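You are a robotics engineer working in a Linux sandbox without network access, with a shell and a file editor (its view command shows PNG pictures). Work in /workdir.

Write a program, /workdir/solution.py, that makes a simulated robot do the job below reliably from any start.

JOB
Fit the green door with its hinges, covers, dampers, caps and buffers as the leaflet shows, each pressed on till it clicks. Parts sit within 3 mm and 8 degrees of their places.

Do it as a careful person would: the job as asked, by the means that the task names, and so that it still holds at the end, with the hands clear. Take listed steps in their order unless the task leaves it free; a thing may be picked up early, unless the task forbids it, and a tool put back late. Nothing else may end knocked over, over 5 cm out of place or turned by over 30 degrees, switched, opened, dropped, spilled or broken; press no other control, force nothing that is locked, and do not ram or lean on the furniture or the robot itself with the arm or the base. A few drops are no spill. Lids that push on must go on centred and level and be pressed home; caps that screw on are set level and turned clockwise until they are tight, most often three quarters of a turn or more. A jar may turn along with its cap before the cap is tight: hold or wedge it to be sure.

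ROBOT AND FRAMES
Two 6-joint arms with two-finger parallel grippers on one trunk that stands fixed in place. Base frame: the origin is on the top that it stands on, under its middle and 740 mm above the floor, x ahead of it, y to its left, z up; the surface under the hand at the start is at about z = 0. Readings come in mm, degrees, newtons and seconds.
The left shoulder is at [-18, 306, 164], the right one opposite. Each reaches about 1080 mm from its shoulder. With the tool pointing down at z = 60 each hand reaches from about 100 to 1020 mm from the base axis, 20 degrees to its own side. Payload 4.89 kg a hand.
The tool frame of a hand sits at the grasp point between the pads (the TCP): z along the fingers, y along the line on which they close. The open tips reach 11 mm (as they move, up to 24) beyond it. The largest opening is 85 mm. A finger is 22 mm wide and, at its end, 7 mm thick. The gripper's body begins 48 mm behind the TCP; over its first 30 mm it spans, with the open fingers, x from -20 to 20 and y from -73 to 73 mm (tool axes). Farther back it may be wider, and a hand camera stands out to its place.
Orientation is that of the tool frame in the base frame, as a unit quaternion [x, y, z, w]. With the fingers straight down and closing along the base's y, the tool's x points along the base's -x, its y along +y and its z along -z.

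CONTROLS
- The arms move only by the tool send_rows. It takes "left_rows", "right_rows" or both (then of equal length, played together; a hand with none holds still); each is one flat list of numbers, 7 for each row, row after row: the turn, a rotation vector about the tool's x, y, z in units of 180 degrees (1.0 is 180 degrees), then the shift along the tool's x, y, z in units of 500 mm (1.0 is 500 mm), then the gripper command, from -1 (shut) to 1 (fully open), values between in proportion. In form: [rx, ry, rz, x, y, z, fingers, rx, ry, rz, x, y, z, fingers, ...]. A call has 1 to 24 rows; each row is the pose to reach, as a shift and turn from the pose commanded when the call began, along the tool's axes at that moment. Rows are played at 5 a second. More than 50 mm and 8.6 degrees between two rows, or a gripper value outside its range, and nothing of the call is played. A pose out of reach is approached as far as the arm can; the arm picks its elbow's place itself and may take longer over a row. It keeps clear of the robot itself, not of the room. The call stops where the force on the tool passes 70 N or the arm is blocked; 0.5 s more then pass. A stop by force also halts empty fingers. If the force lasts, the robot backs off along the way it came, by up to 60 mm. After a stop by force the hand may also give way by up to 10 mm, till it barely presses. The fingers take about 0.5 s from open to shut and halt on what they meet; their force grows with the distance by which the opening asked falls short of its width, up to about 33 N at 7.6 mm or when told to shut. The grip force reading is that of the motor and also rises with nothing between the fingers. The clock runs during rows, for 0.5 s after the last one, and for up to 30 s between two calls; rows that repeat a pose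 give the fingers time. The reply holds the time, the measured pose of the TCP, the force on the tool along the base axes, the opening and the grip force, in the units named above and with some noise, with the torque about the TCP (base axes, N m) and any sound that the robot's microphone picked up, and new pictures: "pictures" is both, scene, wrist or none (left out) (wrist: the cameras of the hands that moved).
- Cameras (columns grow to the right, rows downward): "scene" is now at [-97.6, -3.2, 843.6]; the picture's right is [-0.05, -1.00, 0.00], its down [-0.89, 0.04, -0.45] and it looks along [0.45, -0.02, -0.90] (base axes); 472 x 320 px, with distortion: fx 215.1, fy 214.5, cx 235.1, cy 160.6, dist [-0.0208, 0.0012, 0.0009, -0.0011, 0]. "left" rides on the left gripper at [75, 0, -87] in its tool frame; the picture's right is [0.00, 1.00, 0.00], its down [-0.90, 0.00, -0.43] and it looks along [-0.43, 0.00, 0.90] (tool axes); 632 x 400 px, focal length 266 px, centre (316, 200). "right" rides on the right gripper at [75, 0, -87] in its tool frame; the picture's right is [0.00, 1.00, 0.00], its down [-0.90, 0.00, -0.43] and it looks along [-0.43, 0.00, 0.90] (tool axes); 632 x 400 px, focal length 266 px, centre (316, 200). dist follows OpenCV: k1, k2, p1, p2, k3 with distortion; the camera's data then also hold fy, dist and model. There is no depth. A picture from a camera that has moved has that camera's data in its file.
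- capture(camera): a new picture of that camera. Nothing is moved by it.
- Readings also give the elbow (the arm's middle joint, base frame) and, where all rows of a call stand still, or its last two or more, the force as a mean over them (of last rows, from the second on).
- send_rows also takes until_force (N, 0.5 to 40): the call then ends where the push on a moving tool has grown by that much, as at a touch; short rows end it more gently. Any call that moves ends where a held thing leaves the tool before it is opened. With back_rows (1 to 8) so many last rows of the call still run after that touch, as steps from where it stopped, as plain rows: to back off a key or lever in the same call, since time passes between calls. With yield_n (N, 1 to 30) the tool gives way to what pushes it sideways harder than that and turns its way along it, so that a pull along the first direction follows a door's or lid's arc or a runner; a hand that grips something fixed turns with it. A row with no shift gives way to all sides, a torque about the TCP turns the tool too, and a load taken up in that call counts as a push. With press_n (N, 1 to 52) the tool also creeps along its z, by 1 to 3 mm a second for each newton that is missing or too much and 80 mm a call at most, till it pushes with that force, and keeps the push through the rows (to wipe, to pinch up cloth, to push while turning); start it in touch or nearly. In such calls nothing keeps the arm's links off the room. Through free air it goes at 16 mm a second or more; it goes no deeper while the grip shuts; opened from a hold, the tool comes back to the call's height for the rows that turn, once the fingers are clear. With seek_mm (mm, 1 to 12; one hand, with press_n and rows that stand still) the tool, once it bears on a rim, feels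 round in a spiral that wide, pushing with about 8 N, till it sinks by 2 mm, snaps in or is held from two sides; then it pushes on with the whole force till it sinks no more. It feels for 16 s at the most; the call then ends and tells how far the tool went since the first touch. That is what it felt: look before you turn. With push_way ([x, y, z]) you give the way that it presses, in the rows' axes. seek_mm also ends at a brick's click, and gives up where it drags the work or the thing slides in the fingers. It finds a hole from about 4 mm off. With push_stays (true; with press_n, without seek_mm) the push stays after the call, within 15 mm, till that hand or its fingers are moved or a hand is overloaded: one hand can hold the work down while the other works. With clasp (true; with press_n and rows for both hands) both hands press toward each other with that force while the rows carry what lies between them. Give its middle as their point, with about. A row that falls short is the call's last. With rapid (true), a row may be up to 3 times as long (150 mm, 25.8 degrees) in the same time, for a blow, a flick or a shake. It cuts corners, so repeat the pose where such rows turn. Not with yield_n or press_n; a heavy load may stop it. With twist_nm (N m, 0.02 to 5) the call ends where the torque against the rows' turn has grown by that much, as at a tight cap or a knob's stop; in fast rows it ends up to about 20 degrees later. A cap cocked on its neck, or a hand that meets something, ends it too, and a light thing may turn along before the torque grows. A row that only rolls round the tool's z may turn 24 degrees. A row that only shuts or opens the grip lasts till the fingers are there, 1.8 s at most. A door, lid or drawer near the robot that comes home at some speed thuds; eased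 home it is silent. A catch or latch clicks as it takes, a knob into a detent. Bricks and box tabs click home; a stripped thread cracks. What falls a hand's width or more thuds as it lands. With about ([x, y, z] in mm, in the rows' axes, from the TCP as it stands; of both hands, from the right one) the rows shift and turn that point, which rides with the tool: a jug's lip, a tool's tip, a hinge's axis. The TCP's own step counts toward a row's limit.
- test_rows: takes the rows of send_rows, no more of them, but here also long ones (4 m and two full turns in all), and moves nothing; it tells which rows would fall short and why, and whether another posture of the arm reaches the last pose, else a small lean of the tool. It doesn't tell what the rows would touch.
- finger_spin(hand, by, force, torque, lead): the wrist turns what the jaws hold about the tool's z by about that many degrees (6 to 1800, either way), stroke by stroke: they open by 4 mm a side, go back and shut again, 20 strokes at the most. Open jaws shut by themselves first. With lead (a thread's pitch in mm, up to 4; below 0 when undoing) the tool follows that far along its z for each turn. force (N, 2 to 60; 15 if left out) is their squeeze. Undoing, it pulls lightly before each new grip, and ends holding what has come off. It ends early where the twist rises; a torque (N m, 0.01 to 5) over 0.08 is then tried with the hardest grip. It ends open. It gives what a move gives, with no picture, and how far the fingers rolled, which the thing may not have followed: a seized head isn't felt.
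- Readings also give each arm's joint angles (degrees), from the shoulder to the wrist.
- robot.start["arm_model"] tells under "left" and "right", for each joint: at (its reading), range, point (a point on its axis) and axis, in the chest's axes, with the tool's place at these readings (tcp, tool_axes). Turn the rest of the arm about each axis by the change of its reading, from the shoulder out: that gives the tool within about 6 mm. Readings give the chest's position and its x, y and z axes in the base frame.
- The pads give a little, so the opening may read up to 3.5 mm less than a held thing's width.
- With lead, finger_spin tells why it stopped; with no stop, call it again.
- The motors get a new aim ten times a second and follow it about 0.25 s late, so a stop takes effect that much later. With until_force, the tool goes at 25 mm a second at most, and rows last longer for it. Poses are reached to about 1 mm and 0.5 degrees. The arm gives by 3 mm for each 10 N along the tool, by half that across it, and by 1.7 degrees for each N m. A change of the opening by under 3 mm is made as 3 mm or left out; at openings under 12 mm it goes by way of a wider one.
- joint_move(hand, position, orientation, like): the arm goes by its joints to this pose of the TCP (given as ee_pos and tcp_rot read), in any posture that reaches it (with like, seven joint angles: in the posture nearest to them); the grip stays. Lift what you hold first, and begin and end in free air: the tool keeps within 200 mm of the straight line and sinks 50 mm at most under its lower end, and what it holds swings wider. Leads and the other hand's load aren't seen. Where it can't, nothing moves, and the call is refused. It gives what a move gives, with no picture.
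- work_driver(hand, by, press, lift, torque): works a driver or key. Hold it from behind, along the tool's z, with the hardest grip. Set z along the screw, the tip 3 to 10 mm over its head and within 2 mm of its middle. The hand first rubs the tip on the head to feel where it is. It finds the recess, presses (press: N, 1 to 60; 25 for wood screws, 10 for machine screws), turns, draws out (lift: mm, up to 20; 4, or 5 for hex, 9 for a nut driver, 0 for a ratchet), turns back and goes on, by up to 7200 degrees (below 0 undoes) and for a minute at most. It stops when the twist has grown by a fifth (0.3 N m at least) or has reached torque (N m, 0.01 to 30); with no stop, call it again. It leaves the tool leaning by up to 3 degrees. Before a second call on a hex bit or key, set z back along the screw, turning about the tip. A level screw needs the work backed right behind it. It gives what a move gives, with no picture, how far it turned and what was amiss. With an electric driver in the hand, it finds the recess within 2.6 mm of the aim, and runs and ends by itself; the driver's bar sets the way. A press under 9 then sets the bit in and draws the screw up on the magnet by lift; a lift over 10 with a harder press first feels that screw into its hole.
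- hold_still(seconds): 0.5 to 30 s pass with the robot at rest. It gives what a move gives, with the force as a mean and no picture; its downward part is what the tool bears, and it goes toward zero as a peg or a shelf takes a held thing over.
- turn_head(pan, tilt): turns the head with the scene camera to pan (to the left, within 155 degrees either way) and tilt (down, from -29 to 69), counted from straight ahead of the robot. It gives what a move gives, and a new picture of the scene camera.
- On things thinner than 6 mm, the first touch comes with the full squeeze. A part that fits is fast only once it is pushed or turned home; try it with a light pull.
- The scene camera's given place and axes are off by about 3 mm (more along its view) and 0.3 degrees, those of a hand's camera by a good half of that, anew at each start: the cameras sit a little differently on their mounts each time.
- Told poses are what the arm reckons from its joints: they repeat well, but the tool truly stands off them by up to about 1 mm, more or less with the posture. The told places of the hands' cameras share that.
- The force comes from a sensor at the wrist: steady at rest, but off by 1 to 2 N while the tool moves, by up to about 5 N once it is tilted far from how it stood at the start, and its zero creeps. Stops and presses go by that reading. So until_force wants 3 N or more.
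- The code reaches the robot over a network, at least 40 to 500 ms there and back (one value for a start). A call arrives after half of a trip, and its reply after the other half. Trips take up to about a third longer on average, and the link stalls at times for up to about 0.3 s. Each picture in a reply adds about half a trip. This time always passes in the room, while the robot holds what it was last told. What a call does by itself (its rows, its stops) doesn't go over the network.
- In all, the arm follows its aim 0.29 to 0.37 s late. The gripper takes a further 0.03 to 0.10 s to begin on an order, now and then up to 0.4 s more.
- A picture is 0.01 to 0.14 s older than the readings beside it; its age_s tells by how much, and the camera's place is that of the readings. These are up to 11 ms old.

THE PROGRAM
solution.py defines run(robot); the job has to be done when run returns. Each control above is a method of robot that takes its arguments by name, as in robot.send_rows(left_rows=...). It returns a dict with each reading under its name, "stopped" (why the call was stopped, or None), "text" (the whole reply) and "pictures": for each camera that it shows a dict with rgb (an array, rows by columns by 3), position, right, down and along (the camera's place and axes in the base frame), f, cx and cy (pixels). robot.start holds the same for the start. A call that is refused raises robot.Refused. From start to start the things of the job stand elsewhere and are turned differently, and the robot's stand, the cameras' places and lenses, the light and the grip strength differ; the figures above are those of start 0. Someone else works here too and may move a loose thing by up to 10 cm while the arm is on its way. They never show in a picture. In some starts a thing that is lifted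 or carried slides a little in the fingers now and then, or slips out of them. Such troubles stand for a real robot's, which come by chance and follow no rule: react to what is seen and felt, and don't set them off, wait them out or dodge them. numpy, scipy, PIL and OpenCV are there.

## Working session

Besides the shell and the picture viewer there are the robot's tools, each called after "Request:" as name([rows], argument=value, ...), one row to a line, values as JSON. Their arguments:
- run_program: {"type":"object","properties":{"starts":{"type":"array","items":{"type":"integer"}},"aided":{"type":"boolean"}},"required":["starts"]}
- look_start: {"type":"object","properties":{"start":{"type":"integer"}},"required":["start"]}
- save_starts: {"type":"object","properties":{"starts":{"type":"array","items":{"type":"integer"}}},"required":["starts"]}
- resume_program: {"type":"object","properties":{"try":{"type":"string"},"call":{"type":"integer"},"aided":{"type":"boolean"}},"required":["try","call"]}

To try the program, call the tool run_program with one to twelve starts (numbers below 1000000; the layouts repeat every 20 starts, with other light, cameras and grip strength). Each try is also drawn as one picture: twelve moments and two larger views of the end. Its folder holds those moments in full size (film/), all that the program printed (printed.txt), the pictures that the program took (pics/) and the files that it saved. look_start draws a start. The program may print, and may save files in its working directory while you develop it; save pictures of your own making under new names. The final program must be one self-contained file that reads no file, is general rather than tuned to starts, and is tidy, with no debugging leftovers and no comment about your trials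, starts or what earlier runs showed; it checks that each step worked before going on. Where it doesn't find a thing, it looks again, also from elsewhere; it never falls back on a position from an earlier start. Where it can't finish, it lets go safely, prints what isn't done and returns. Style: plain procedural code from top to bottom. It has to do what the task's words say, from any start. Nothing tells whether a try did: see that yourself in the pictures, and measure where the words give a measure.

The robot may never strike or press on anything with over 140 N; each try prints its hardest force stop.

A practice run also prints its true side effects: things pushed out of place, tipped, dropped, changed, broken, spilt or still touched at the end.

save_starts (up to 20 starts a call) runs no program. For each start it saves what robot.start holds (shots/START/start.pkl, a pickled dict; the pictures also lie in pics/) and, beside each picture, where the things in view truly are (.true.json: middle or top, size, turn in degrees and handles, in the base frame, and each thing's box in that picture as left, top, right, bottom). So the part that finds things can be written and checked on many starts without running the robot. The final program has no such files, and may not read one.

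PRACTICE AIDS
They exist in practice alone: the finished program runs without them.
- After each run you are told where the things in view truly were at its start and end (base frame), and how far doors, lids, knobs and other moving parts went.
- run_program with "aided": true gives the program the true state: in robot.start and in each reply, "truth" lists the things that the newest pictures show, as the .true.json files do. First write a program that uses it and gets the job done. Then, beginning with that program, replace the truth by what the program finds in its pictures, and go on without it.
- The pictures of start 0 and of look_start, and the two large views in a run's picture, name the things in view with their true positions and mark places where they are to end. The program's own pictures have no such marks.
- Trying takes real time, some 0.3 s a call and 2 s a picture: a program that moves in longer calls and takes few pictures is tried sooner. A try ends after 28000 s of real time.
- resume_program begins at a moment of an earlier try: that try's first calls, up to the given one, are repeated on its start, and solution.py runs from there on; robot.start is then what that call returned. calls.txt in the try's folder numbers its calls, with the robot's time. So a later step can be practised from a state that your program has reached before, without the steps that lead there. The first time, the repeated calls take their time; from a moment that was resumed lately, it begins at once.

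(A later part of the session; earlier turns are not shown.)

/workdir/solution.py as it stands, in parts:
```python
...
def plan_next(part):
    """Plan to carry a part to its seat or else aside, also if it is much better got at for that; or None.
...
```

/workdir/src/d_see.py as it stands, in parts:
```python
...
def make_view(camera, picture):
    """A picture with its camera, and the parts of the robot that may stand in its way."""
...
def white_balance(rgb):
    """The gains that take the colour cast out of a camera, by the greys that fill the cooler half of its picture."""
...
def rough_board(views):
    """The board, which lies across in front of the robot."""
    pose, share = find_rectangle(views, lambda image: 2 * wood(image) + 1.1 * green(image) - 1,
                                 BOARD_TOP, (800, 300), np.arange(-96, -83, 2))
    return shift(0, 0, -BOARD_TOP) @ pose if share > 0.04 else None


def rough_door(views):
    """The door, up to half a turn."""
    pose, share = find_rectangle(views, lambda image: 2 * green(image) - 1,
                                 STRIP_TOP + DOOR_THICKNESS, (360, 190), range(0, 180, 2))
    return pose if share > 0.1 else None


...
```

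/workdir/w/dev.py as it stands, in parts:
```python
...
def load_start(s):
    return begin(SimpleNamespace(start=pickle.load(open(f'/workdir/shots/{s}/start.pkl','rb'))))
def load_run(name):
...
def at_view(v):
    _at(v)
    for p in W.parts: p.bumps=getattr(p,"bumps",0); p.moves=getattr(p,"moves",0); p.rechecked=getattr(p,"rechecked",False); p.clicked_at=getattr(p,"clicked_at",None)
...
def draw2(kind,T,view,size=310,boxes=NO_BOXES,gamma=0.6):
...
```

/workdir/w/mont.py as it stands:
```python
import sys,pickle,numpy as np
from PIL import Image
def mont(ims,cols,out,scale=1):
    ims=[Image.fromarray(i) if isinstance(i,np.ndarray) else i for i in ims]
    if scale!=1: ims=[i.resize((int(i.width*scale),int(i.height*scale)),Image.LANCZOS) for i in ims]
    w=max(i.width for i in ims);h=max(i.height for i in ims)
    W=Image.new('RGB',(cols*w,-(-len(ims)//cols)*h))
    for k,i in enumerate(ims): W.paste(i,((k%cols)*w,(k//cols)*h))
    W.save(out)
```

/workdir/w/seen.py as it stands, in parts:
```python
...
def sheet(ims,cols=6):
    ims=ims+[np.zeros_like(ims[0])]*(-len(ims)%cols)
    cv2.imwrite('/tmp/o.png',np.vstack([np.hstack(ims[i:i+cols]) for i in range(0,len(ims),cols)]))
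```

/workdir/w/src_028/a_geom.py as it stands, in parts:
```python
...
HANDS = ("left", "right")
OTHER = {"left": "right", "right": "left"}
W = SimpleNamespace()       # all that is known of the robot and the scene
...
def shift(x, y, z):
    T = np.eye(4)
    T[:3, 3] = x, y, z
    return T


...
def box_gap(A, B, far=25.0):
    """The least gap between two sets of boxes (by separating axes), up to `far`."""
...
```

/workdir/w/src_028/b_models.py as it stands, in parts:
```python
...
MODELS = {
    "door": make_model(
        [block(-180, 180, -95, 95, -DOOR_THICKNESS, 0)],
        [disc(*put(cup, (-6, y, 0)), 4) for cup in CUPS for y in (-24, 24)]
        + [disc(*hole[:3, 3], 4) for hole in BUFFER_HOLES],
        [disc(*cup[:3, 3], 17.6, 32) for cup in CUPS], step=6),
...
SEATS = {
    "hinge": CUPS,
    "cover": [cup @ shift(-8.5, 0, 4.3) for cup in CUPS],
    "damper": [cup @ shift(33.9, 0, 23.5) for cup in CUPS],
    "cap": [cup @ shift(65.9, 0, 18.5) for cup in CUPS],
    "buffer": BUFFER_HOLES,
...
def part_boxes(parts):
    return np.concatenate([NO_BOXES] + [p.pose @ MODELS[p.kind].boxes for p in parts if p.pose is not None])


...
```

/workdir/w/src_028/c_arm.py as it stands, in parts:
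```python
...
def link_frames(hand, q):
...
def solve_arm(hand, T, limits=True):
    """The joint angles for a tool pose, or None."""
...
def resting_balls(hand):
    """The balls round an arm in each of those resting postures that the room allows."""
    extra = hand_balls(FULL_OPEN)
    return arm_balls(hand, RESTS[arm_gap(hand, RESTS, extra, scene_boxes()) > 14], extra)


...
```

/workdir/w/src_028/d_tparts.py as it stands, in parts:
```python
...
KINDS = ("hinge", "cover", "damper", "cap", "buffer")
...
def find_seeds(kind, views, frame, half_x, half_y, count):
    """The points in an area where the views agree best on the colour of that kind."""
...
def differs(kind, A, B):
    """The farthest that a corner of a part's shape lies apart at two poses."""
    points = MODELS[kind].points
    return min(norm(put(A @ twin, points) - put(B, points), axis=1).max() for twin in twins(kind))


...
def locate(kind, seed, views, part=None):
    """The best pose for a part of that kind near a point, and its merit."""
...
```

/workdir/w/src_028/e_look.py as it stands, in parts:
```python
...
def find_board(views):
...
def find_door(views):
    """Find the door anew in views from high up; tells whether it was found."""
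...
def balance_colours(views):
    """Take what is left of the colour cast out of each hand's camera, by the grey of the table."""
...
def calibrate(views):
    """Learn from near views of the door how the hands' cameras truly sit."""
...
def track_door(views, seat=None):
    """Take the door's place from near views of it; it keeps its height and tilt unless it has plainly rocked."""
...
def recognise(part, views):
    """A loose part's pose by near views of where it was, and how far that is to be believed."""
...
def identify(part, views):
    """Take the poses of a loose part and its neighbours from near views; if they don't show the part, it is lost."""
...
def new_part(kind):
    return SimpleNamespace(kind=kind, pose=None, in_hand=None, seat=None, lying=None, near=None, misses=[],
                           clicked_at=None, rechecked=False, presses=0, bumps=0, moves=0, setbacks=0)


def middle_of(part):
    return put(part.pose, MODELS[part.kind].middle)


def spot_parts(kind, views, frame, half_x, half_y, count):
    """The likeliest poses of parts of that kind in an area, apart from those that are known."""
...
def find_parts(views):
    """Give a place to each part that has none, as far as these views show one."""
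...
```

```bash
cd /workdir && ls runs/032_start217/pics/*.png | wc -l && grep capture runs/032_start217/calls.txt | awk '$2>200 && $2<1150 {printf "%s:%s ", $1,$2}'; echo; ls runs/032_start217/pics/*.png | sed 's/.*\///; s/.png//' | tr '\n' ' '; python3 - <<'E'
import cv2,glob,numpy as np,json,math
# caps of 218: last four pictures in which each cap's place is seen from steeply above
a=math.radians(-40); R=np.array([[math.cos(a),-math.sin(a),0],[math.sin(a),math.cos(a),0],[0,0,1]])
files=sorted(glob.glob('/workdir/runs/032_start218/pics/*.json'),key=lambda f:-int(f.split('/')[-1].split('_')[0]))
rows=[]
for sx in (-115,115):
    P=np.array((301,106,25))+R@np.array((sx,130,28.)); out=[]
    for f in files:
        if 'scene' in f or 'true' in f: continue
        c=json.load(open(f)); d=P-np.array(c['position']); z=d@np.array(c['along'])
        if z<60 or -d[2]/np.linalg.norm(d)<0.6: continue
        u=c['cx']+c['f']*(d@np.array(c['right']))/z; v=c['cy']+c['f']*(d@np.array(c['down']))/z
        if not(25<u<607 and 20<v<250): continue
        im=cv2.imread(f[:-5]+'.png'); s=130/(c['f']*55/z)
        o=cv2.warpAffine(im,np.array([[s,0,130-u*s],[0,s,130-v*s]]),(260,260),flags=cv2.INTER_CUBIC)
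        cv2.putText(o,f.split('/')[-1][:-5],(2,12),0,0.45,(0,255,255),1); out.append(o)
        if len(out)==3: break
    rows.append(np.hstack(out))
cv2.imwrite('/tmp/o.png',np.vstack(rows))
E
```

```text
236
95:201.4 98:219.2 100:222.6 105:237.4 117:264.6 119:267.6 121:272.1 124:279.1 126:312.2 128:315.1 130:317.5 132:320.2 134:322.9 136:324.9 138:330.8 140:333.1 142:335.5 144:338.3 146:341.1 148:343.0 150:376.0 152:378.5 154:381.3 156:383.8 158:386.0 160:389.7 162:392.0 164:394.5 166:396.9 168:400.3 170:403.3 172:406.1 174:408.5 176:410.7 178:412.8 180:415.0 182:417.6 184:420.8 186:453.9 188:457.2 190:464.1 192:467.3 194:473.5 196:476.7 198:509.7 200:514.0 202:516.4 205:523.7 207:526.2 209:528.4 211:530.8 213:534.4 215:537.0 217:541.6 220:549.3 222:552.5 224:585.4 226:587.5 228:589.9 230:592.0 232:594.8 234:597.4 236:600.0 238:602.4 240:604.8 242:607.9 244:611.3 246:614.1 248:616.3 250:618.9 252:621.0 254:623.6 256:626.0 259:633.3 262:670.6 264:673.8 266:680.0 268:682.9 271:721.1 273:724.0 275:726.4 277:729.0 279:731.6 281:733.5 283:736.7 285:740.1 287:743.1 289:745.7 291:748.6 293:750.8 295:783.5 297:786.3 299:788.8 301:791.6 303:793.8 305:796.3 307:799.6 309:802.0 311:804.4 313:807.7 315:810.1 317:812.6 319:815.2 321:818.4 323:820.6 325:824.2 327:826.5 329:829.0 331:863.5 333:866.7 335:872.9 337:875.8 339:908.7 341:911.7 343:914.0 345:916.6 347:919.2 349:921.1 351:925.7 353:928.2 355:931.2 357:934.0 359:936.7 361:938.9 363:971.8 365:975.3 368:994.5 370:997.9 375:1012.4 387:1038.5 397:1058.9 399:1061.0 407:1074.6 419:1094.0 421:1097.2 423:1100.8 426:1110.3 428:1114.2 431:1121.5 440:1139.4 
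000_left 000_right 000_scene 002_left 004_left 007_left 009_left 012_left 014_left 017_right 019_right 022_right 024_right 027_right 029_right 032_right 034_right 038_right 041_right 045_left 047_left 050_left 052_left 056_right 058_right 061_right 074_right 081_right 084_right 093_right 110_right 112_left 115_left 119_right 121_right 127_right 141_left 143_left 145_left 149_left 152_left 154_left 156_left 158_left 160_left 162_left 165_right 167_right 169_right 171_right 173_right 175_right 178_left 180_left 182_left 184_left 186_left 188_left 190_left 192_left 195_left 197_right 199_right 201_right 203_right 205_right 207_right 209_right 211_right 214_right 217_left 219_left 221_left 223_left 225_left 227_left 230_left 232_left 234_left 237_left 239_left 241_left 243_right 245_right 248_right 250_right 253_right 255_right 258_left 260_left 262_left 264_left 266_left 268_left 270_left 272_left 274_left 276_right 278_right 280_right 283_right 285_right 287_right 289_right 291_right 294_right 298_left 300_left 302_left 304_left 308_left 310_left 312_left 314_left 316_left 318_left 320_right 322_right 324_right 326_right 328_right 330_right 333_left 335_left 337_left 339_left 341_left 343_left 345_left 347_left 349_left 351_right 353_right 355_right 357_right 359_right 361_right 363_right 366_right 368_right 370_left 372_left 375_left 377_left 379_left 381_left 383_left 385_left 388_left 390_left 392_right 394_right 396_right 398_right 400_right 402_right 405_left 407_left 410_right 412_right 417_right 430_right 440_right 442_right 450_right 463_right 465_right 467_right 470_left 472_left 475_left 485_left 495_left 497_left 512_left 514_left 516_left 520_right 522_right 525_right 535_right 545_right 547_right 566_right 568_right 570_right 574_right 587_right 594_right 596_right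 612_right 614_left 616_left 619_right 622_right 625_right 636_right 645_right 647_right 664_right 666_left 668_left 671_left 682_left 691_left 693_left 709_left 711_right 713_right 715_right 723_right 732_right 734_right 750_right 752_left 754_left 756_left 770_right 771_left 782_right 792_right 794_right 800_right 817_right 820_right 822_right 825_left 827_left 830_left 842_right 843_left 854_right 863_right 865_right 873_right 889_right 
```

View /tmp/o.png

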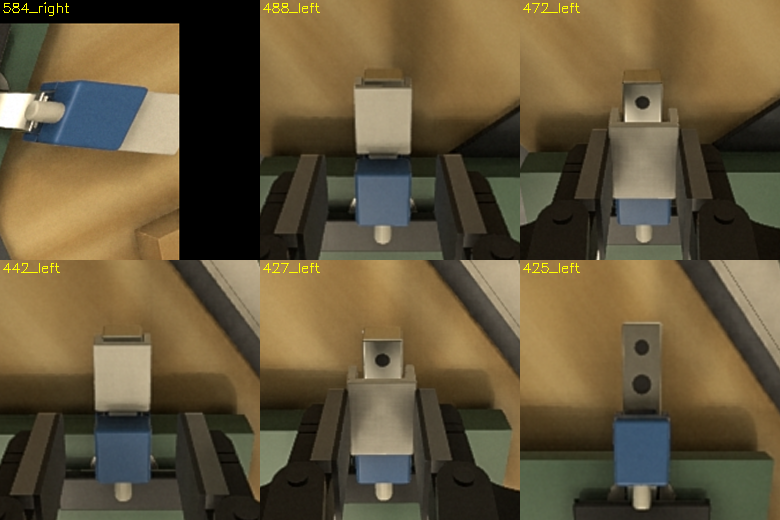

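```bash
cd /workdir && python3 - <<'E'
import cv2,numpy as np
names='127_right 141_left 143_left 145_left 149_left 152_left 405_left 407_left 410_right'.split()
ims=[]
for n in names:
    im=cv2.resize(cv2.imread(f'/workdir/runs/032_start217/pics/{n}.png'),(506,320),interpolation=cv2.INTER_AREA)
    cv2.putText(im,n,(2,14),0,0.5,(0,255,255),1); ims.append(im)
cv2.imwrite('/tmp/o.png',np.vstack([np.hstack(ims[i:i+3]) for i in (0,3,6)]))
E
sed -n '/^def check_hand/,$p' src/e_look.py | sed -n 18,140p; sed -n '/^def merit/,/^def locate/p' src/d_tparts.py
```

```text
    pose, score = fit_from(np.eye(4), COARSE[3:], 15)
    down = unit(-sight[Z, :3] * (1, 0, 1))
    moves = [shift(*down * far) for far in (0, 2.5, 5, 8)] + [shift(across, 0, 0) for across in (-5, -2.5, 2.5, 5)]
    moves += [shift(0, 0, far) for far in (5, 10) if part.kind == "hinge" and score < 0.5]
    for move, degrees in itertools.product(moves, (0,) if part.kind == "buffer" else (0, -12, 12)):
        other, better = fit_from(move @ turn(Y, degrees), COARSE[2:], 2)
        better -= 0.08 + 0.006 * apart(other, guess)[1]
        if better > score:
            pose, score = other, better
    move = inv(sight) @ pose @ inv(guess) @ sight
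    if len(views) == 1 and move[X, 3] * np.sign(down[X]) > 2 and abs(down[X]) > 0.4:
        deeper = move[X, 3] * down[Z] / down[X]
        pose, score = fit_from(shift(0, 0, deeper - move[Z, 3]) @ move, FINE, 15)
    part.in_hand = inv(tool) @ pose
    return score


def new_part(kind):
    return SimpleNamespace(kind=kind, pose=None, in_hand=None, seat=None, lying=None, near=None, misses=[],
                           clicked_at=None, rechecked=False, presses=0, bumps=0, moves=0, setbacks=0)


def middle_of(part):
    return put(part.pose, MODELS[part.kind].middle)


def spot_parts(kind, views, frame, half_x, half_y, count):
    """The likeliest poses of parts of that kind in an area, apart from those that are known."""
    boxes, found, sure = MODELS[kind].boxes, [], []
    misses = [point for part in W.parts if part.kind == kind for point in part.misses]
    for seed in find_seeds(kind, views, frame, half_x, half_y, 6 + 5 * count):
        alike = np.concatenate([part_boxes(p for p in W.parts if p.kind == kind)] + [pose @ boxes for pose in sure])
        if len(sure) < count and point_gaps(seed, alike).min(initial=99) > 2:
            pose, value = locate(kind, seed, views)
            if value > 0.28 and box_gap(pose @ boxes, np.concatenate([alike, part_boxes(W.parts)])) > -5:
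                value *= 0.7 ** sum(norm(put(pose, MODELS[kind].middle) - point) < 15 for point in misses)
                found.append((pose, value))
                if value > 0.55:
                    sure.append(pose)
    poses = []
    for pose, _ in sorted(found, key=lambda f: -f[1]):
        if all(box_gap(pose @ boxes, other @ boxes) > -3 for other in poses):
            poses.append(pose)
    return poses[:count]


def find_parts(views):
    """Give a place to each part that has none, as far as these views show one."""
    for kind in "damper", "hinge", "cover", "cap", "buffer":
        lost = [p for p in W.parts if p.kind == kind and p.pose is None and p.in_hand is None]
        if lost:
            for part, pose in zip(lost, spot_parts(kind, views, W.board @ shift(0, -40, 0), 540, 290, len(lost))):
                part.pose = pose


def search_part(part):
    """Look for a part round where it was last, then all over, then all over from other places."""
    if part.near is not None and len(part.misses) < 3:
        target = np.r_[part.near[:2], JIG_TOP]
        with contextlib.suppress(NoView):
            views = look_round(lookers(target), target, 260, 4)
            part.pose = next(iter(spot_parts(part.kind, views, shift(*target[:2], 0), 180, 180, 1)), None)
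    if part.pose is None and len(part.misses) < 5:
        find_parts(survey(SURVEY))
    if part.pose is None:
        spots = [(side * x, y) for side in (-1, 1) for y, row in ((-250, (450, 280, 90)), (-60, (90, 280, 470)),
                                                                  (150, (470, 280, 90))) for x in row]
        find_parts(survey(spots + W.random.uniform(-35, 35, (len(spots), 2)), 250))
    if part.pose is None:
        part.setbacks += 3
        raise Setback(f"a {part.kind} can't be found")
def merit(kind, pose, score, views, part=None):
    """How far a fit is to be believed: by its edges, its colour, and by how it rests on the ground."""
    boxes = blinds(part)
    score *= np.interp(amount_shown(kind, pose, views, boxes), (0.2, 0.8), (0.4, 1))
    if kind == "cover":
        score *= np.interp(ends_shown(pose, views, boxes), (0.2, 0.45), (0.55, 1))
    holes = [W.board @ bore for bore in JIG_BORES] + [W.door @ hole for hole in CUPS + BUFFER_HOLES]
    gap = point_gaps(put(pose, MODELS[kind].at), np.concatenate([ground_boxes()[:2], boxes])).min()
    if any(norm((inv(hole) @ pose)[:3, 3]) < 12 for hole in holes):
        gap = max(gap, 0)
    elif kind == "cover":
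        score *= np.interp(point_gaps(pose[:3, 3], ground_boxes()).min(), (-1.5, 0.5), (0.3, 1))
    return (score * (0.35 + 0.65 * min(1, 1.3 * colour_share(kind, pose, views, boxes)))
            * np.interp(gap, (-12, -3, 4, 25), (0.5, 1, 1, 0.5)))


def locate(kind, seed, views, part=None):
```

View /tmp/o.png

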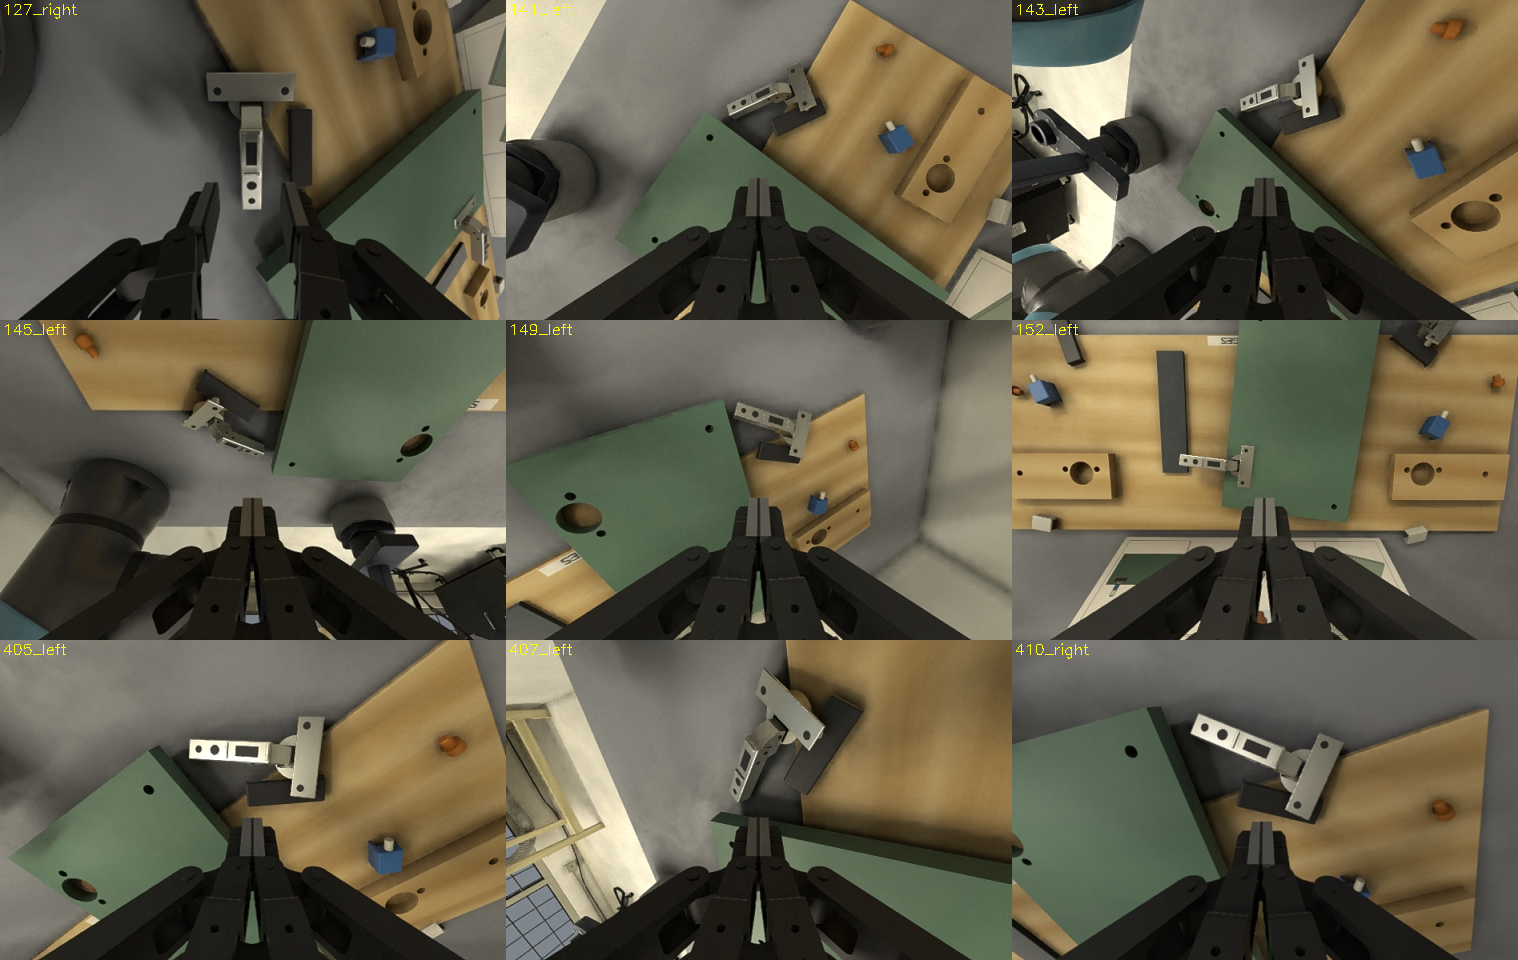

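```bash
cd /workdir && sed -n '1,/^def merit/p' src/d_tparts.py | head -175; sed -n '/^def locate/,$p' src/d_tparts.py; sed -n '/^def make_view/,/^def project/p' src/d_see.py; ls -d runs/*start{17,37,57,77,117,137,157,177} 2>/dev/null
```

```text
# ---------------------------------------------------------------- finding the parts

KINDS = ("hinge", "cover", "damper", "cap", "buffer")
TILTS = [turn(X, 0), turn(X, 20), turn(X, -20), turn(Y, 20), turn(Y, -20)]

# For each kind: the point that stands out in a picture, how far the true one may be from it,
# the headings to try, and the ways in which it may lie, the usual ones first.
SEARCH = {
    "hinge": ((45, 0, 20), (33, 9, 9), range(0, 360, 9),
              [turn(Y, a) @ turn(X, b) for a in (0, 16, 30) for b in (-36, -18, 0, 18, 36)],
              [turn(Y, a) @ turn(X, b) for a in (0, 18) for b in (-100, -65, 65, 100, 160, 180, 200)]),
    "cover": ((0, 0, 3), (6, 24, 6), range(0, 180, 10), TILTS, [turn(X, 180), turn(Y, 90), turn(Y, 45)]),
    "damper": ((0, 0, 3), (6, 6, 9), range(0, 360, 15),
               TILTS + [turn(X, 90), turn(X, -90), turn(Y, 90)], [turn(X, 180)]),
    "cap": ((0, 0, 3), (9, 9, 9), range(0, 360, 15), TILTS, [turn(X, 180), turn(X, 90), turn(Y, 90)]),
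    "buffer": ((0, 0, 3), (6, 6, 6), range(0, 360, 20), [turn(Y, 93), turn(Y, 60)], [turn(X, 180), turn(X, 0)]),
}


def neutral(image):
    red, yellow = tints(image)
    return above(0.13, np.abs(red - 0.02), 0.06) * above(0.3, np.abs(yellow), 0.1)


def colour_map(kind, image, scale):
    """How much each pixel looks like a part of that kind, in a picture of `scale` pixels to the mm."""
    def around(operation, channel, size):
        size = 2 * round(size * scale / 2) + 1
        return cv2.morphologyEx(channel, operation, np.ones((size, size), np.uint8))

    red, yellow = tints(image)
    if kind == "damper":
        return above(-red, 0.15, 0.1) * above(-yellow, 0.12, 0.1)
    if kind == "buffer":
        return above(red, 0.4, 0.12)
    if kind == "cover":
        ratio = (image[..., 0] + 5) / (around(cv2.MORPH_CLOSE, image[..., 0], 40) + 5)
        return neutral(image) * above(0.7, ratio, 0.25)
    if kind == "cap":
        size = 2 * round(28 * scale) + 1
        lines = (np.ones((1, size)), np.ones((size, 1)), np.eye(size * 3 // 4 | 1), np.eye(size * 3 // 4 | 1)[::-1])
        ground = np.max([cv2.morphologyEx(image[..., 2], cv2.MORPH_OPEN, k.astype(np.uint8)) for k in lines], 0)
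        ratio = (image[..., 2] + 5) / (ground + 5)
        return neutral(image) * above(ratio, 1.25, 0.3)
    filled = around(cv2.MORPH_CLOSE, image, 11)
    return neutral(filled) * neutral(image) * above(0.7, (image[..., 1] + 5) / (filled[..., 1] + 5), 0.3)


def find_seeds(kind, views, frame, half_x, half_y, count):
    """The points in an area where the views agree best on the colour of that kind."""
    maps = []
    for view in views:
        scale = view.focal[0] / max(camera_pose(view)[Z, 3], 120)
        blur = {"hinge": 6, "cover": 6, "buffer": 2.5}.get(kind, 4.5) * scale
        maps.append(cv2.GaussianBlur(colour_map(kind, view.image, scale).astype(np.float32), (0, 0), blur))
    grids = np.array([ground_grid(shift(0, 0, z) @ frame, half_x, half_y, 3) for z in range(6, 62, 9)])
    votes, seen_from = [], [None] * len(views)
    for grid in grids[np.argsort(np.abs(grids[:, 0, 0, Z] - 25))]:
        total, weights = 0, 0.1
        for k, (view, image) in enumerate(zip(views, maps)):
            if seen_from[k] is None:
                rays = unit(camera_pose(view)[:3, 3] - grid)
                seen_from[k] = from_above(view, grid, image)[1] * rays[..., Z] ** 4
            if seen_from[k].any():
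                total, weights = total + seen_from[k] * sample(image, project(view, grid)[0]), weights + seen_from[k]
        votes.append(total / weights * np.ones(grid.shape[:2]))
    points = grids[np.argsort(np.abs(grids[:, 0, 0, Z] - 25))].reshape(-1, 3)
    votes = np.ravel(votes)
    points, votes = points[votes > 0.04], votes[votes > 0.04]
    votes[point_gaps(points, np.concatenate([W.board @ SURROUNDINGS[1:], HEAD_POST[:2]])).min(1) < 12] = 0
    votes[behind_boxes(points, put(W.board, (0, 0, 400)), W.board @ SURROUNDINGS[1:])] = 0
    votes[norm(np.abs(points[:, :2]) - SHOULDER[:2], axis=1) < 95] = 0
    if kind == "cover":
        on_strip = point_gaps(points * (1, 1, 0) + 12 * UP, W.board @ MODELS["board"].boxes[1:3]).min(1) < 12
        over_door = (np.abs(put(inv(W.door), points)[:, :2]) < (172, 87)).all(1)
        votes[on_strip & ~over_door] *= 0.3
    seeds = []
    while len(seeds) < count and votes.max(initial=0) > 0:
        seeds.append(points[votes.argmax()])
        votes[norm(points[:, :2] - seeds[-1][:2], axis=1) < (34 if kind == "cover" else 26)] = 0
    return seeds


def best_views(views, point, count):
    """The nearest views that see a point, from sides that differ."""
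    def cost(view):
        ray = camera_pose(view)[:3, 3] - point
        return norm(ray) * (1.6 - 0.6 * unit(ray)[Z]) + sum(
            max(0, 20 - angle(ray, camera_pose(other)[:3, 3] - point)) * 6 for other in chosen)

    left, chosen = [view for view in views if in_sight(view, point[None], border=12)[0]], []
    while left and len(chosen) < count:
        chosen.append(left.pop(int(np.argmin([cost(view) for view in left]))))
    return chosen


def cut_out(view, point, radius, scale):
    """The part of a view round a point, at `scale` pixels to the mm."""
    pixel, local = project(view, point)
    zoom, size = scale * local[Z] / view.focal[0], round(2 * radius * scale * 1.3)
    image = cv2.GaussianBlur(view.image, (0, 0), 0.4 / zoom) if zoom < 0.8 else view.image
    warp = np.c_[np.eye(2) * zoom, size / 2 - zoom * pixel]
    return SimpleNamespace(**{**vars(view), "focal": view.focal * zoom, "centre": warp @ (*view.centre, 1),
                              "image": cv2.warpAffine(image, warp, (size, size), borderMode=cv2.BORDER_REPLICATE)})


def edge_maps(image):
    """For eight ways across an edge, how clear such an edge is at or next to each pixel."""
    dx, dy = (cv2.Sobel(image, cv2.CV_32F, *order, scale=1 / 8) for order in ((1, 0), (0, 1)))
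    level, maps = image.mean(2) + 20, []
    for a in np.arange(8) * np.pi / 8:
        across, along = (norm(c * dx + s * dy, axis=2) for c, s in ((np.cos(a), np.sin(a)), (-np.sin(a), np.cos(a))))
        clear = np.clip((across - 0.8 * along) / level / 0.14, 0, 1).astype(np.float32)
        maps.append(cv2.GaussianBlur(cv2.dilate(clear, np.ones((3, 3))), (0, 0), 0.8))
    return np.array(maps)


def body_map(kind, patch):
    return cv2.dilate(colour_map(kind, patch.image, 0.8).astype(np.float32), np.ones((3, 3)))


def body_points(kind):
    """Points of a part that show its colour; of a hinge, its dark marks."""
    if kind == "hinge":
        return np.array([dot[:3] for dot in HINGE_DOTS] + [(29, 0, 22), (39, 0, 22)], float)
    return put(MODELS[kind].boxes[0], CUBE * 0.6)


def colour_share(kind, pose, views, boxes):
    """How much of a part at that pose has its colour. Of a hinge whose marks are turned away, that can't be told."""
    shares = []
    for view in views:
        patch = cut_out(view, put(pose, MODELS[kind].middle), MODELS[kind].radius + 35, 0.8)
        points = put(pose, body_points(kind))
        points = points[in_sight(view, points, boxes)]
        if kind == "hinge" and angle(camera_pose(view)[:3, 3] - pose[:3, 3], pose[:3, Z]) > 75:
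            shares += [0.55] * len(points)
        elif len(points):
            shares += list(sample(body_map(kind, patch), project(patch, points)[0]))
    return float(np.mean(shares)) if shares else 0.0


def rough_poses(kind, seed, views, attitudes, count):
    """The poses round a seed point that match the edges and the colours best."""
    model, (anchor, spread, headings, *_) = MODELS[kind], SEARCH[kind]
    moves = np.array(list(itertools.product(*(np.arange(-s, s + 1.0, 3) for s in spread))))
    poses = [shift(*seed) @ turn(Z, a) @ attitude @ shift(*-np.array(anchor))
             for attitude in attitudes for a in headings]
    scores = np.zeros((len(poses), len(moves)))
    for view in views:
        patch = cut_out(view, seed, 1.4 * model.radius + 35, 0.8)
        maps = np.concatenate([edge_maps(patch.image), body_map(kind, patch)[None]])
        size, origin = maps.shape[1], project(patch, seed)[0]
        for k, pose in enumerate(poses):
            edges = edges_seen(model, pose, view, quick=True)
            if len(edges[0]) < 5:
                continue
            pixels, _, across, _ = edge_lines(model, pose, patch, edges)
            body = project(patch, put(pose, body_points(kind)))[0]
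            layers = np.r_[np.round(np.arctan2(across[:, 1], across[:, 0]) * 8 / np.pi) % 8, np.full(len(body), 8)]
            weights = np.where(edges[2], 1, 0.5) + 1.5 * (model.style[edges[0]] == SPOT)
            weights = np.r_[weights / weights.sum(), np.full(len(body), 0.4 / len(body))]
            index = (layers * size ** 2 + np.concatenate([pixels, body]).round() @ (1, size)).astype(int)
            steps = ((project(patch, seed + moves @ pose[:3, :3].T)[0] - origin).round() @ (1, size)).astype(int)
            scores[k] += maps.take(steps[:, None] + index, mode="clip") @ weights
    found = []
    for k in np.argsort(-scores.max(1)):
        pose = poses[k] @ shift(*moves[scores[k].argmax()])
        if all(differs(kind, pose, other) > 9 for other in found):
            found.append(pose)
        if len(found) == count:
            break
    return found


def locate(kind, seed, views, part=None):
    """The best pose for a part of that kind near a point, and its merit."""
    views, best = best_views(views, seed, 4), (None, 0.0)
    for attitudes, favour in zip(SEARCH[kind][3:], (1, 0.92)):
        for pose in rough_poses(kind, seed, views[:3], attitudes, 5) if views else ():
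            pose, score = fit(MODELS[kind], pose, views, (4, 4, 3, 3, 2, 2, 1.5, 1.5), blinds(part))
            value = merit(kind, pose, score, views, part) * favour
            if value > best[1]:
                best = pose, value
    return best
def make_view(camera, picture):
    """A picture with its camera, and the parts of the robot that may stand in its way."""
    told = shift(*picture["position"])
    u, _, v = np.linalg.svd(np.array([picture["right"], picture["down"], picture["along"]]).T)
    told[:3, :3] = u @ v
    focal = np.array([picture["f"], picture.get("fy", picture["f"])])
    centre = np.array([picture["cx"], picture["cy"]]) - 0.5
    rgb = (picture["rgb"] * W.gains[camera]).round().clip(0, 255).astype(np.uint8)
    if picture.get("dist") is not None:
        lens = np.array([[focal[0], 0, centre[0]], [0, focal[1], centre[1]], [0, 0, 1]])
        rgb = cv2.undistort(rgb, lens, np.array(picture["dist"], float))
    boxes, balls = [HEAD_POST[:3]], []
    for hand in HANDS:
        boxes.append(tool_pose(hand) @ gripper_boxes(opening(hand))[:11 if hand == camera else None])
        middles, radii = standing_balls(hand)
        balls.append(np.c_[middles, radii][:np.sum(LINK_OF < (3 if hand == camera else 5))])
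    for hand in HANDS:
        if W.load[hand] is not None:
            boxes.append(tool_pose(hand) @ W.load[hand].in_hand @ MODELS[W.load[hand].kind].boxes)
    return SimpleNamespace(camera=camera, bare=np.concatenate(boxes[:3]), told=told, focal=focal, centre=centre,
                           rgb=rgb, image=cv2.GaussianBlur(rgb.astype(np.float32), (0, 0), 0.6),
                           boxes=np.concatenate(boxes), balls=np.concatenate(balls),
                           tool=tool_pose(camera) if camera in HANDS else None)


def take_view(camera):
    return make_view(camera, note(W.robot.capture(camera=camera))["pictures"][camera])


def camera_pose(view):
    return W.rise @ view.told @ W.mount[view.camera]


def project(view, points):
runs/009_start17
runs/023_start37
runs/024_start57
runs/025_start117
runs/026_start137
runs/027_start157
runs/028_start157
runs/029_start177
```

```bash
cd /workdir && cat > w/replay.py <<'E'
exec(open('/workdir/w/dev.py').read())
def pic(run,name,op=0):
    c=json.load(open(f'/workdir/runs/{run}/pics/{name}.json')); c['rgb']=cv2.imread(f'/workdir/runs/{run}/pics/{name}.png')[...,::-1].copy()
    hand=name.split('_')[1]
    told=shift(*c['position']); u,_,v=np.linalg.svd(np.array([c['right'],c['down'],c['along']]).T); told[:3,:3]=u@v
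    for h,T in ((hand,told@inv(W.camera[hand])),(OTHER[hand],link_frames(OTHER[hand],np.array([100,-25,120,95,90,0.]))[-1])):
        W.reading[h+'_ee_pos']=T[:3,3]; W.reading[h+'_tcp_rot']=Rotation.from_matrix(T[:3,:3]).as_quat(); W.reading[h+'_opening']=op
        q=solve_arm(h,T,False); W.reading[h+'_joint angles']=np.insert(q,2,0)
    v=make_view(hand,c); v.name=name; return v
def names(run,a,b):
    return [os.path.basename(f)[:-4] for f in sorted(glob.glob(f'/workdir/runs/{run}/pics/*.png')) if a<=int(os.path.basename(f)[:3])<=b]
def stock(run,s):
    v0=load_start(s%20); W.board,W.door=rough_board(v0),rough_door(v0)
    for h in HANDS: W.gains[h]=white_balance(cv2.imread(f'/workdir/runs/{run}/pics/000_{h}.png')[...,::-1])
    N=[n for n in names(run,1,999)]
    views=[pic(run,n,85) for n in N[:12]]
    find_board(views); print('door',find_door(views)); W.resting={hand:resting_balls(hand) for hand in HANDS}
    balance_colours(views); near=iter(N[12:20])
    globals()['look_at']=lambda *a,**k: pic(run,next(near),85)
    print('cal',calibrate(views)); find_parts(views)
    return views
E
cat > /tmp/t.py <<'E'
exec(open('/workdir/w/replay.py').read())
run='032_start217'
stock(run,217)
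for p in W.parts: print(p.kind,None if p.pose is None else middle_of(p))
pickle.dump({k:v for k,v in vars(W).items() if k not in('robot',)},open('/tmp/w217.pkl','wb'))
E
time python3 /tmp/t.py
```

```text
door True
cal 0.8237913887081071
hinge [ 267.64 -201.82   20.19]
hinge [191.92 261.16  14.78]
cover [ 224.04 -280.23   11.78]
cover [227.67 229.14  13.01]
damper [ 296.4  -317.38   19.75]
damper [345.89 265.83  19.23]
cap [521.08 255.12   9.91]
cap [ 500.82 -343.17   14.87]
buffer [282.27 352.11  15.61]
buffer [ 297.36 -362.1    16.58]
real	0m27.184s
user	0m27.646s
sys	0m0.495s
```

```bash
cd /workdir && cat > /tmp/t2.py <<'E'
exec(open('/workdir/w/replay.py').read())
run='032_start217'
vars(W).update(pickle.load(open('/tmp/w217.pkl','rb')))
a,b=W.parts[:2]
a.seat=min(SEATS['hinge'],key=lambda s:-(W.door@s)[0,3]); a.pose=W.door@a.seat; b.pose=None
v=[pic(run,n) for n in ('141_left','143_left','145_left','149_left')]
print('door',track_door(v))
near=[pic(run,n) for n in ('405_left','407_left')]
seeds=find_seeds('hinge',v,shift(190,240,0),180,180,11)
print(np.array(seeds))
ims=[]
for s in seeds[:4]:
    pose,val=locate('hinge',s,v)
    print(s,val,pose[:3,3],Rotation.from_matrix(pose[:3,:3]).as_euler('ZYX',degrees=True))
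    ims+=[draw2('hinge',pose,x,size=250) for x in v]
for s in find_seeds('hinge',near,shift(190,240,0),100,100,2):
    pose,val=locate('hinge',s,near); print('near',s,val,pose[:3,3],Rotation.from_matrix(pose[:3,:3]).as_euler('ZYX',degrees=True))
sheet(ims,4)
E
time python3 /tmp/t2.py
```

```text
door 0.8402585239294837
[[181. 225.  33.]
 [208. 246.  15.]
 [163. 177.  33.]
 [193. 174.  24.]
 [211. 291.   6.]
 [160. 207.   6.]
 [193. 201.  60.]
 [220. 204.  60.]
 [235. 240.  24.]
 [142. 345.  60.]
 [193. 270.   6.]]
[181. 225.  33.] 0.7684178277877969 [211.74 252.17  20.35] [-128.56   17.47   20.59]
[208. 246.  15.] 0.14455206512191981 [177.03 220.85  25.7 ] [ 78.59  13.87 102.79]
[163. 177.  33.] 0.18108785028272478 [209.47 246.02  24.62] [-115.55   16.22   38.58]
[193. 174.  24.] 0.1445129802001807 [180.35 204.54  28.83] [-19.87  20.31  66.24]
near [186. 221.   6.] 0.2231776728212189 [208.27 250.77  20.45] [-133.52    1.29 -165.44]Traceback (most recent call last):
  File "/tmp/t2.py", line 17, in <module>
    pose,val=locate('hinge',s,near); print('near',s,val,pose[:3,3],Rotation.from_matrix(pose[:3,:3]).as_euler('ZYX',degrees=True))
                                                        ~~~~^^^^^^
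TypeError: 'NoneType' object is not subscriptable

real	0m22.744s
user	0m22.649s
sys	0m0.174s
```

View /tmp/o.png

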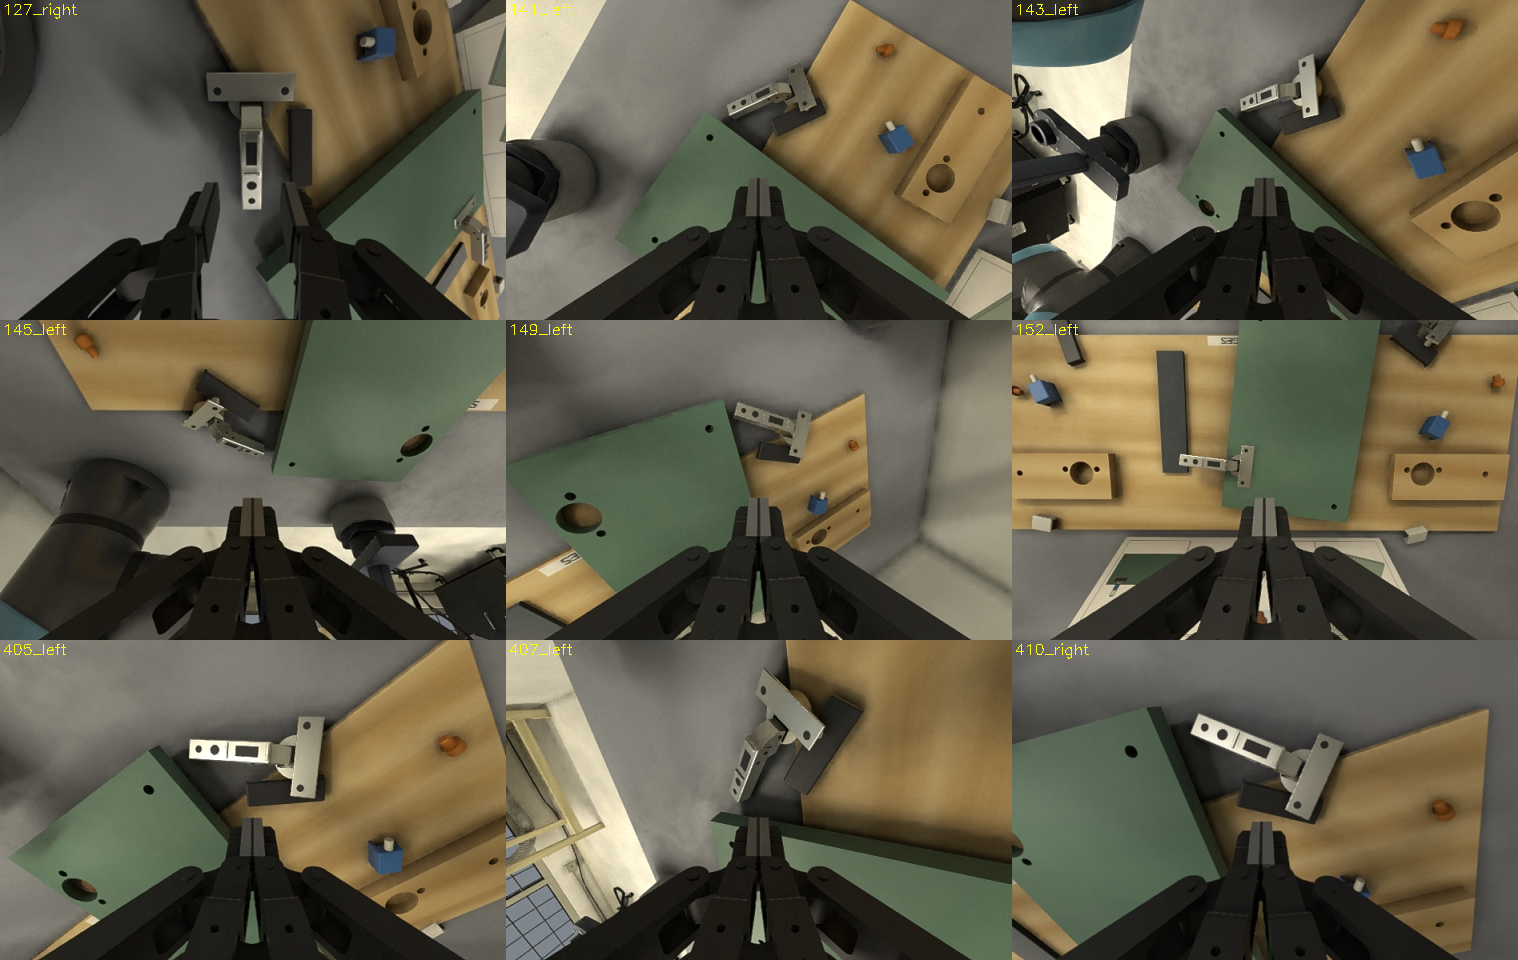

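```bash
cd /workdir && cat > /tmp/t2.py <<'E'
exec(open('/workdir/w/replay.py').read())
run='032_start217'
vars(W).update(pickle.load(open('/tmp/w217.pkl','rb')))
a,b=W.parts[:2]
a.seat=min(SEATS['hinge'],key=lambda s:-(W.door@s)[0,3]); a.pose=W.door@a.seat; b.pose=None
v=[pic(run,n) for n in ('141_left','143_left','145_left','149_left')]
track_door(v)
pose,val=locate('hinge',np.array([181.,225,33]),v)
cov=W.parts[3]
print(val,'gap to remembered cover',box_gap(pose@MODELS['hinge'].boxes,part_boxes([cov])),middle_of(cov))
print('spot',[p[:3,3] for p in spot_parts('hinge',v,shift(190,240,0),180,180,1)])
old=cov.pose; b.pose=pose
p2,v2=recognise(cov,v); print('cover now',p2[:3,3],v2,differs('cover',old,p2),box_gap(pose@MODELS['hinge'].boxes,p2@MODELS['cover'].boxes))
sheet([draw2('hinge',pose,x,size=250) for x in v]+[draw2('cover',old,x,size=250) for x in v]+[draw2('cover',p2,x,size=250) for x in v],4)
E
time python3 /tmp/t2.py; grep -n "def blinds" -A12 src/*.py; grep -n "def box_gap" -A22 src/a_geom.py
```

```text
0.7684178277877969 gap to remembered cover -5.670515442034873 [227.67 229.14  13.01]
spot []
cover now [233.1  227.55  12.37] 0.7429403627647175 7.418205678657869 0.03701351054499824
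src/d_tparts.py:191:def blinds(part=None):
src/d_tparts.py-192-    """What may hide a part or bear it, apart from the robot, the table and the board."""
src/d_tparts.py-193-    return np.concatenate([ground_boxes()[2:], part_boxes(p for p in W.parts if p is not part)])
src/d_tparts.py-194-
src/d_tparts.py-195-
src/d_tparts.py-196-def ends_shown(pose, views, boxes):
src/d_tparts.py-197-    """How well the views show the short edges of a cover, which a mere dark strip does not have."""
src/d_tparts.py-198-    model, matches = MODELS["cover"], [0.5] * 4
src/d_tparts.py-199-    for view in views:
src/d_tparts.py-200-        edges = edges_seen(model, pose, view, boxes)
src/d_tparts.py-201-        ends = np.abs(model.along[edges[0], X]) > 0.7
src/d_tparts.py-202-        if ends.any():
src/d_tparts.py-203-            offset, clear, _, _ = edge_offsets(model, pose, view, [each[ends] for each in edges], 1.5)
115:def box_gap(A, B, far=25.0):
116-    """The least gap between two sets of boxes (by separating axes), up to `far`."""
117-    if not len(A) or not len(B):
118-        return far
119-    radius = norm(A[:, :3, :3], axis=(1, 2))
120-    i, j = np.nonzero(point_gaps(A[:, :3, 3], B) < radius[:, None] + far)
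121-    if not len(i):
122-        return far
123-    a, b = A[i, :3, :3], B[j, :3, :3]
124-    ea, eb = a.swapaxes(1, 2), b.swapaxes(1, 2)
125-    axes = unit(np.concatenate([ea, eb, np.cross(ea[:, :, None], eb[:, None]).reshape(-1, 9, 3)], 1))
126-    gap = (np.abs(axes @ (A[i, :3, 3:] - B[j, :3, 3:]))[..., 0]
127-           - np.abs(axes @ a).sum(2) - np.abs(axes @ b).sum(2))
128-    return min(far, np.where(norm(axes, axis=2) > 0.99, gap, -np.inf).max(1).min())
129-
130-
131-def crossings(starts, ways, boxes):
132-    """After what multiple of its way each ray enters each box and leaves it."""
133-    back = inv(boxes)
134-    start = starts @ back[:, :3, :3].swapaxes(1, 2) + back[:, None, :3, 3]
135-    way = ways @ back[:, :3, :3].swapaxes(1, 2) + 1e-12
136-    a, b = (-1 - start) / way, (1 - start) / way
137-    return np.minimum(a, b).max(2), np.maximum(a, b).min(2)
real	0m57.026s
user	0m56.664s
sys	0m0.111s
```

```bash
cd /workdir && cat > /tmp/t3.py <<'E'
exec(open('/workdir/w/dev.py').read())
_loc=locate
for run in sys.argv[1:]:
    try: views,_=load_run(run)
    except Exception as e: print(run,'x',e); continue
    at_view(views[20]); vs=views[:20]; balance_colours(vs[:12])
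    W.parts=[new_part(k) for k in KINDS for _ in SEATS[k]]; rec=[]
    def locate(kind,seed,v,part=None):
        pose,val=_loc(kind,seed,v,part)
        if val>0.28:
            g=box_gap(pose@MODELS[kind].boxes,part_boxes(W.parts))
            if g<=-5: rec.append(f'{kind} {val:.2f} g{g:.0f}')
        return pose,val
    find_parts(vs)
    print(run,sum(p.pose is not None for p in W.parts),rec,flush=True)
E
R=($(ls runs | grep -E '^02[6-9]_' )); echo ${#R[@]}
(OMP_NUM_THREADS=1 timeout 560 python3 /tmp/t3.py ${R[@]:0:24} > /tmp/a.txt 2>&1 &) ; OMP_NUM_THREADS=1 timeout 560 python3 /tmp/t3.py ${R[@]:24} > /tmp/b.txt 2>&1; sleep 5; cat /tmp/a.txt /tmp/b.txt | cut -c1-160
```

```text
48
026_start101 10 []
026_start102 10 []
026_start106 10 []
026_start107 10 []
026_start108 10 ['cap 0.36 g-12']
026_start109 10 []
026_start112 10 []
026_start114 10 []
026_start115 10 ['cover 0.32 g-9']
026_start118 10 ['cover 0.36 g-9']
026_start128 10 ['cap 0.37 g-7']
026_start137 10 []
027_start140 10 ['cover 0.31 g-9']
027_start141 10 []
027_start142 10 []
027_start143 10 []
027_start144 10 []
027_start145 10 []
027_start149 10 []
027_start150 10 []
027_start154 10 ['cap 0.37 g-12', 'cap 0.32 g-10', 'cap 0.34 g-7']
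027_start156 10 []
027_start157 10 []
028_start154 10 ['cap 0.39 g-14', 'cap 0.39 g-7', 'cap 0.31 g-9', 'cap 0.35 g-6', 'cap 0.39 g-10']
028_start157 10 []
028_start160 10 ['cover 0.30 g-6']
028_start161 10 []
028_start162 10 []
028_start163 10 []
028_start164 10 []
028_start165 10 []
028_start166 10 []
028_start167 10 []
028_start168 9 ['cap 0.34 g-12']
028_start169 10 []
029_start170 10 []
029_start171 10 []
029_start172 10 []
029_start173 10 []
029_start174 10 []
029_start175 10 ['cover 0.32 g-11']
029_start176 10 []
029_start177 10 []
029_start178 10 []
029_start179 10 []
```

```bash
cd /workdir && python3 - <<'E'
f='src/e_look.py'; s=open(f).read()
a='''    """The likeliest poses of parts of that kind in an area, apart from those that are known."""
'''
b='''    """The likeliest poses of parts of that kind in an area, apart from those that are known.

    A plain find may overlap the known place of a loose part of another kind, which may have been knocked aside.
    """
'''
assert s.count(a)==1; s=s.replace(a,b)
a='''            if value > 0.28 and box_gap(pose @ boxes, np.concatenate([alike, part_boxes(W.parts)])) > -5:
'''
b='''            taken = part_boxes(p for p in W.parts if p.seat is not None or value < 0.5)
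            if value > 0.28 and box_gap(pose @ boxes, np.concatenate([alike, taken])) > -5:
'''
assert s.count(a)==1; s=s.replace(a,b); open(f,'w').write(s)
E
cat > /tmp/t2.py <<'E'
exec(open('/workdir/w/replay.py').read())
run='032_start217'
vars(W).update(pickle.load(open('/tmp/w217.pkl','rb')))
a,b=W.parts[:2]
a.seat=min(SEATS['hinge'],key=lambda s:-(W.door@s)[0,3]); a.pose=W.door@a.seat; b.pose=None
v=[pic(run,n) for n in ('141_left','143_left','145_left','149_left')]
track_door(v)
b.pose=spot_parts('hinge',v,shift(190,240,0),180,180,1)[0]; print(b.pose[:3,3])
identify(b,[pic(run,n) for n in ('405_left','407_left')]); print(b.pose[:3,3],middle_of(W.parts[3]))
p=plan_next(b); print(p.cost,p.pick.hand,p.place.seat is not None,W.daring)
E
python3 /tmp/t2.py; ./build.sh; awk 'length>120' solution.py | wc -l; diff w/solution_031.py solution.py
```

```text
[211.74 252.17  20.35]
[211.6  251.98  20.22] [233.13 227.31  12.83]
53.58106025680424 left True 12
2547 solution.py
0
1523c1523,1526
<     """The likeliest poses of parts of that kind in an area, apart from those that are known."""
---
>     """The likeliest poses of parts of that kind in an area, apart from those that are known.
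> 
>     A plain find may overlap the known place of a loose part of another kind, which may have been knocked aside.
>     """
1530c1533,1534
<             if value > 0.28 and box_gap(pose @ boxes, np.concatenate([alike, part_boxes(W.parts)])) > -5:
---
>             taken = part_boxes(p for p in W.parts if p.seat is not None or value < 0.5)
>             if value > 0.28 and box_gap(pose @ boxes, np.concatenate([alike, taken])) > -5:
```

```bash
cd /workdir && python3 -c "import ast;ast.parse(open('solution.py').read())" && wc -l solution.py && diff w/solution_031.py solution.py; grep -c "DEV\|pickle" solution.py; ls runs | tail -3; cp solution.py w/solution_033.py
```

```text
2547 solution.py
1523c1523,1526
<     """The likeliest poses of parts of that kind in an area, apart from those that are known."""
---
>     """The likeliest poses of parts of that kind in an area, apart from those that are known.
> 
>     A plain find may overlap the known place of a loose part of another kind, which may have been knocked aside.
>     """
1530c1533,1534
<             if value > 0.28 and box_gap(pose @ boxes, np.concatenate([alike, part_boxes(W.parts)])) > -5:
---
>             taken = part_boxes(p for p in W.parts if p.seat is not None or value < 0.5)
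>             if value > 0.28 and box_gap(pose @ boxes, np.concatenate([alike, taken])) > -5:
0
032_start224
032_start225
032_start238
```

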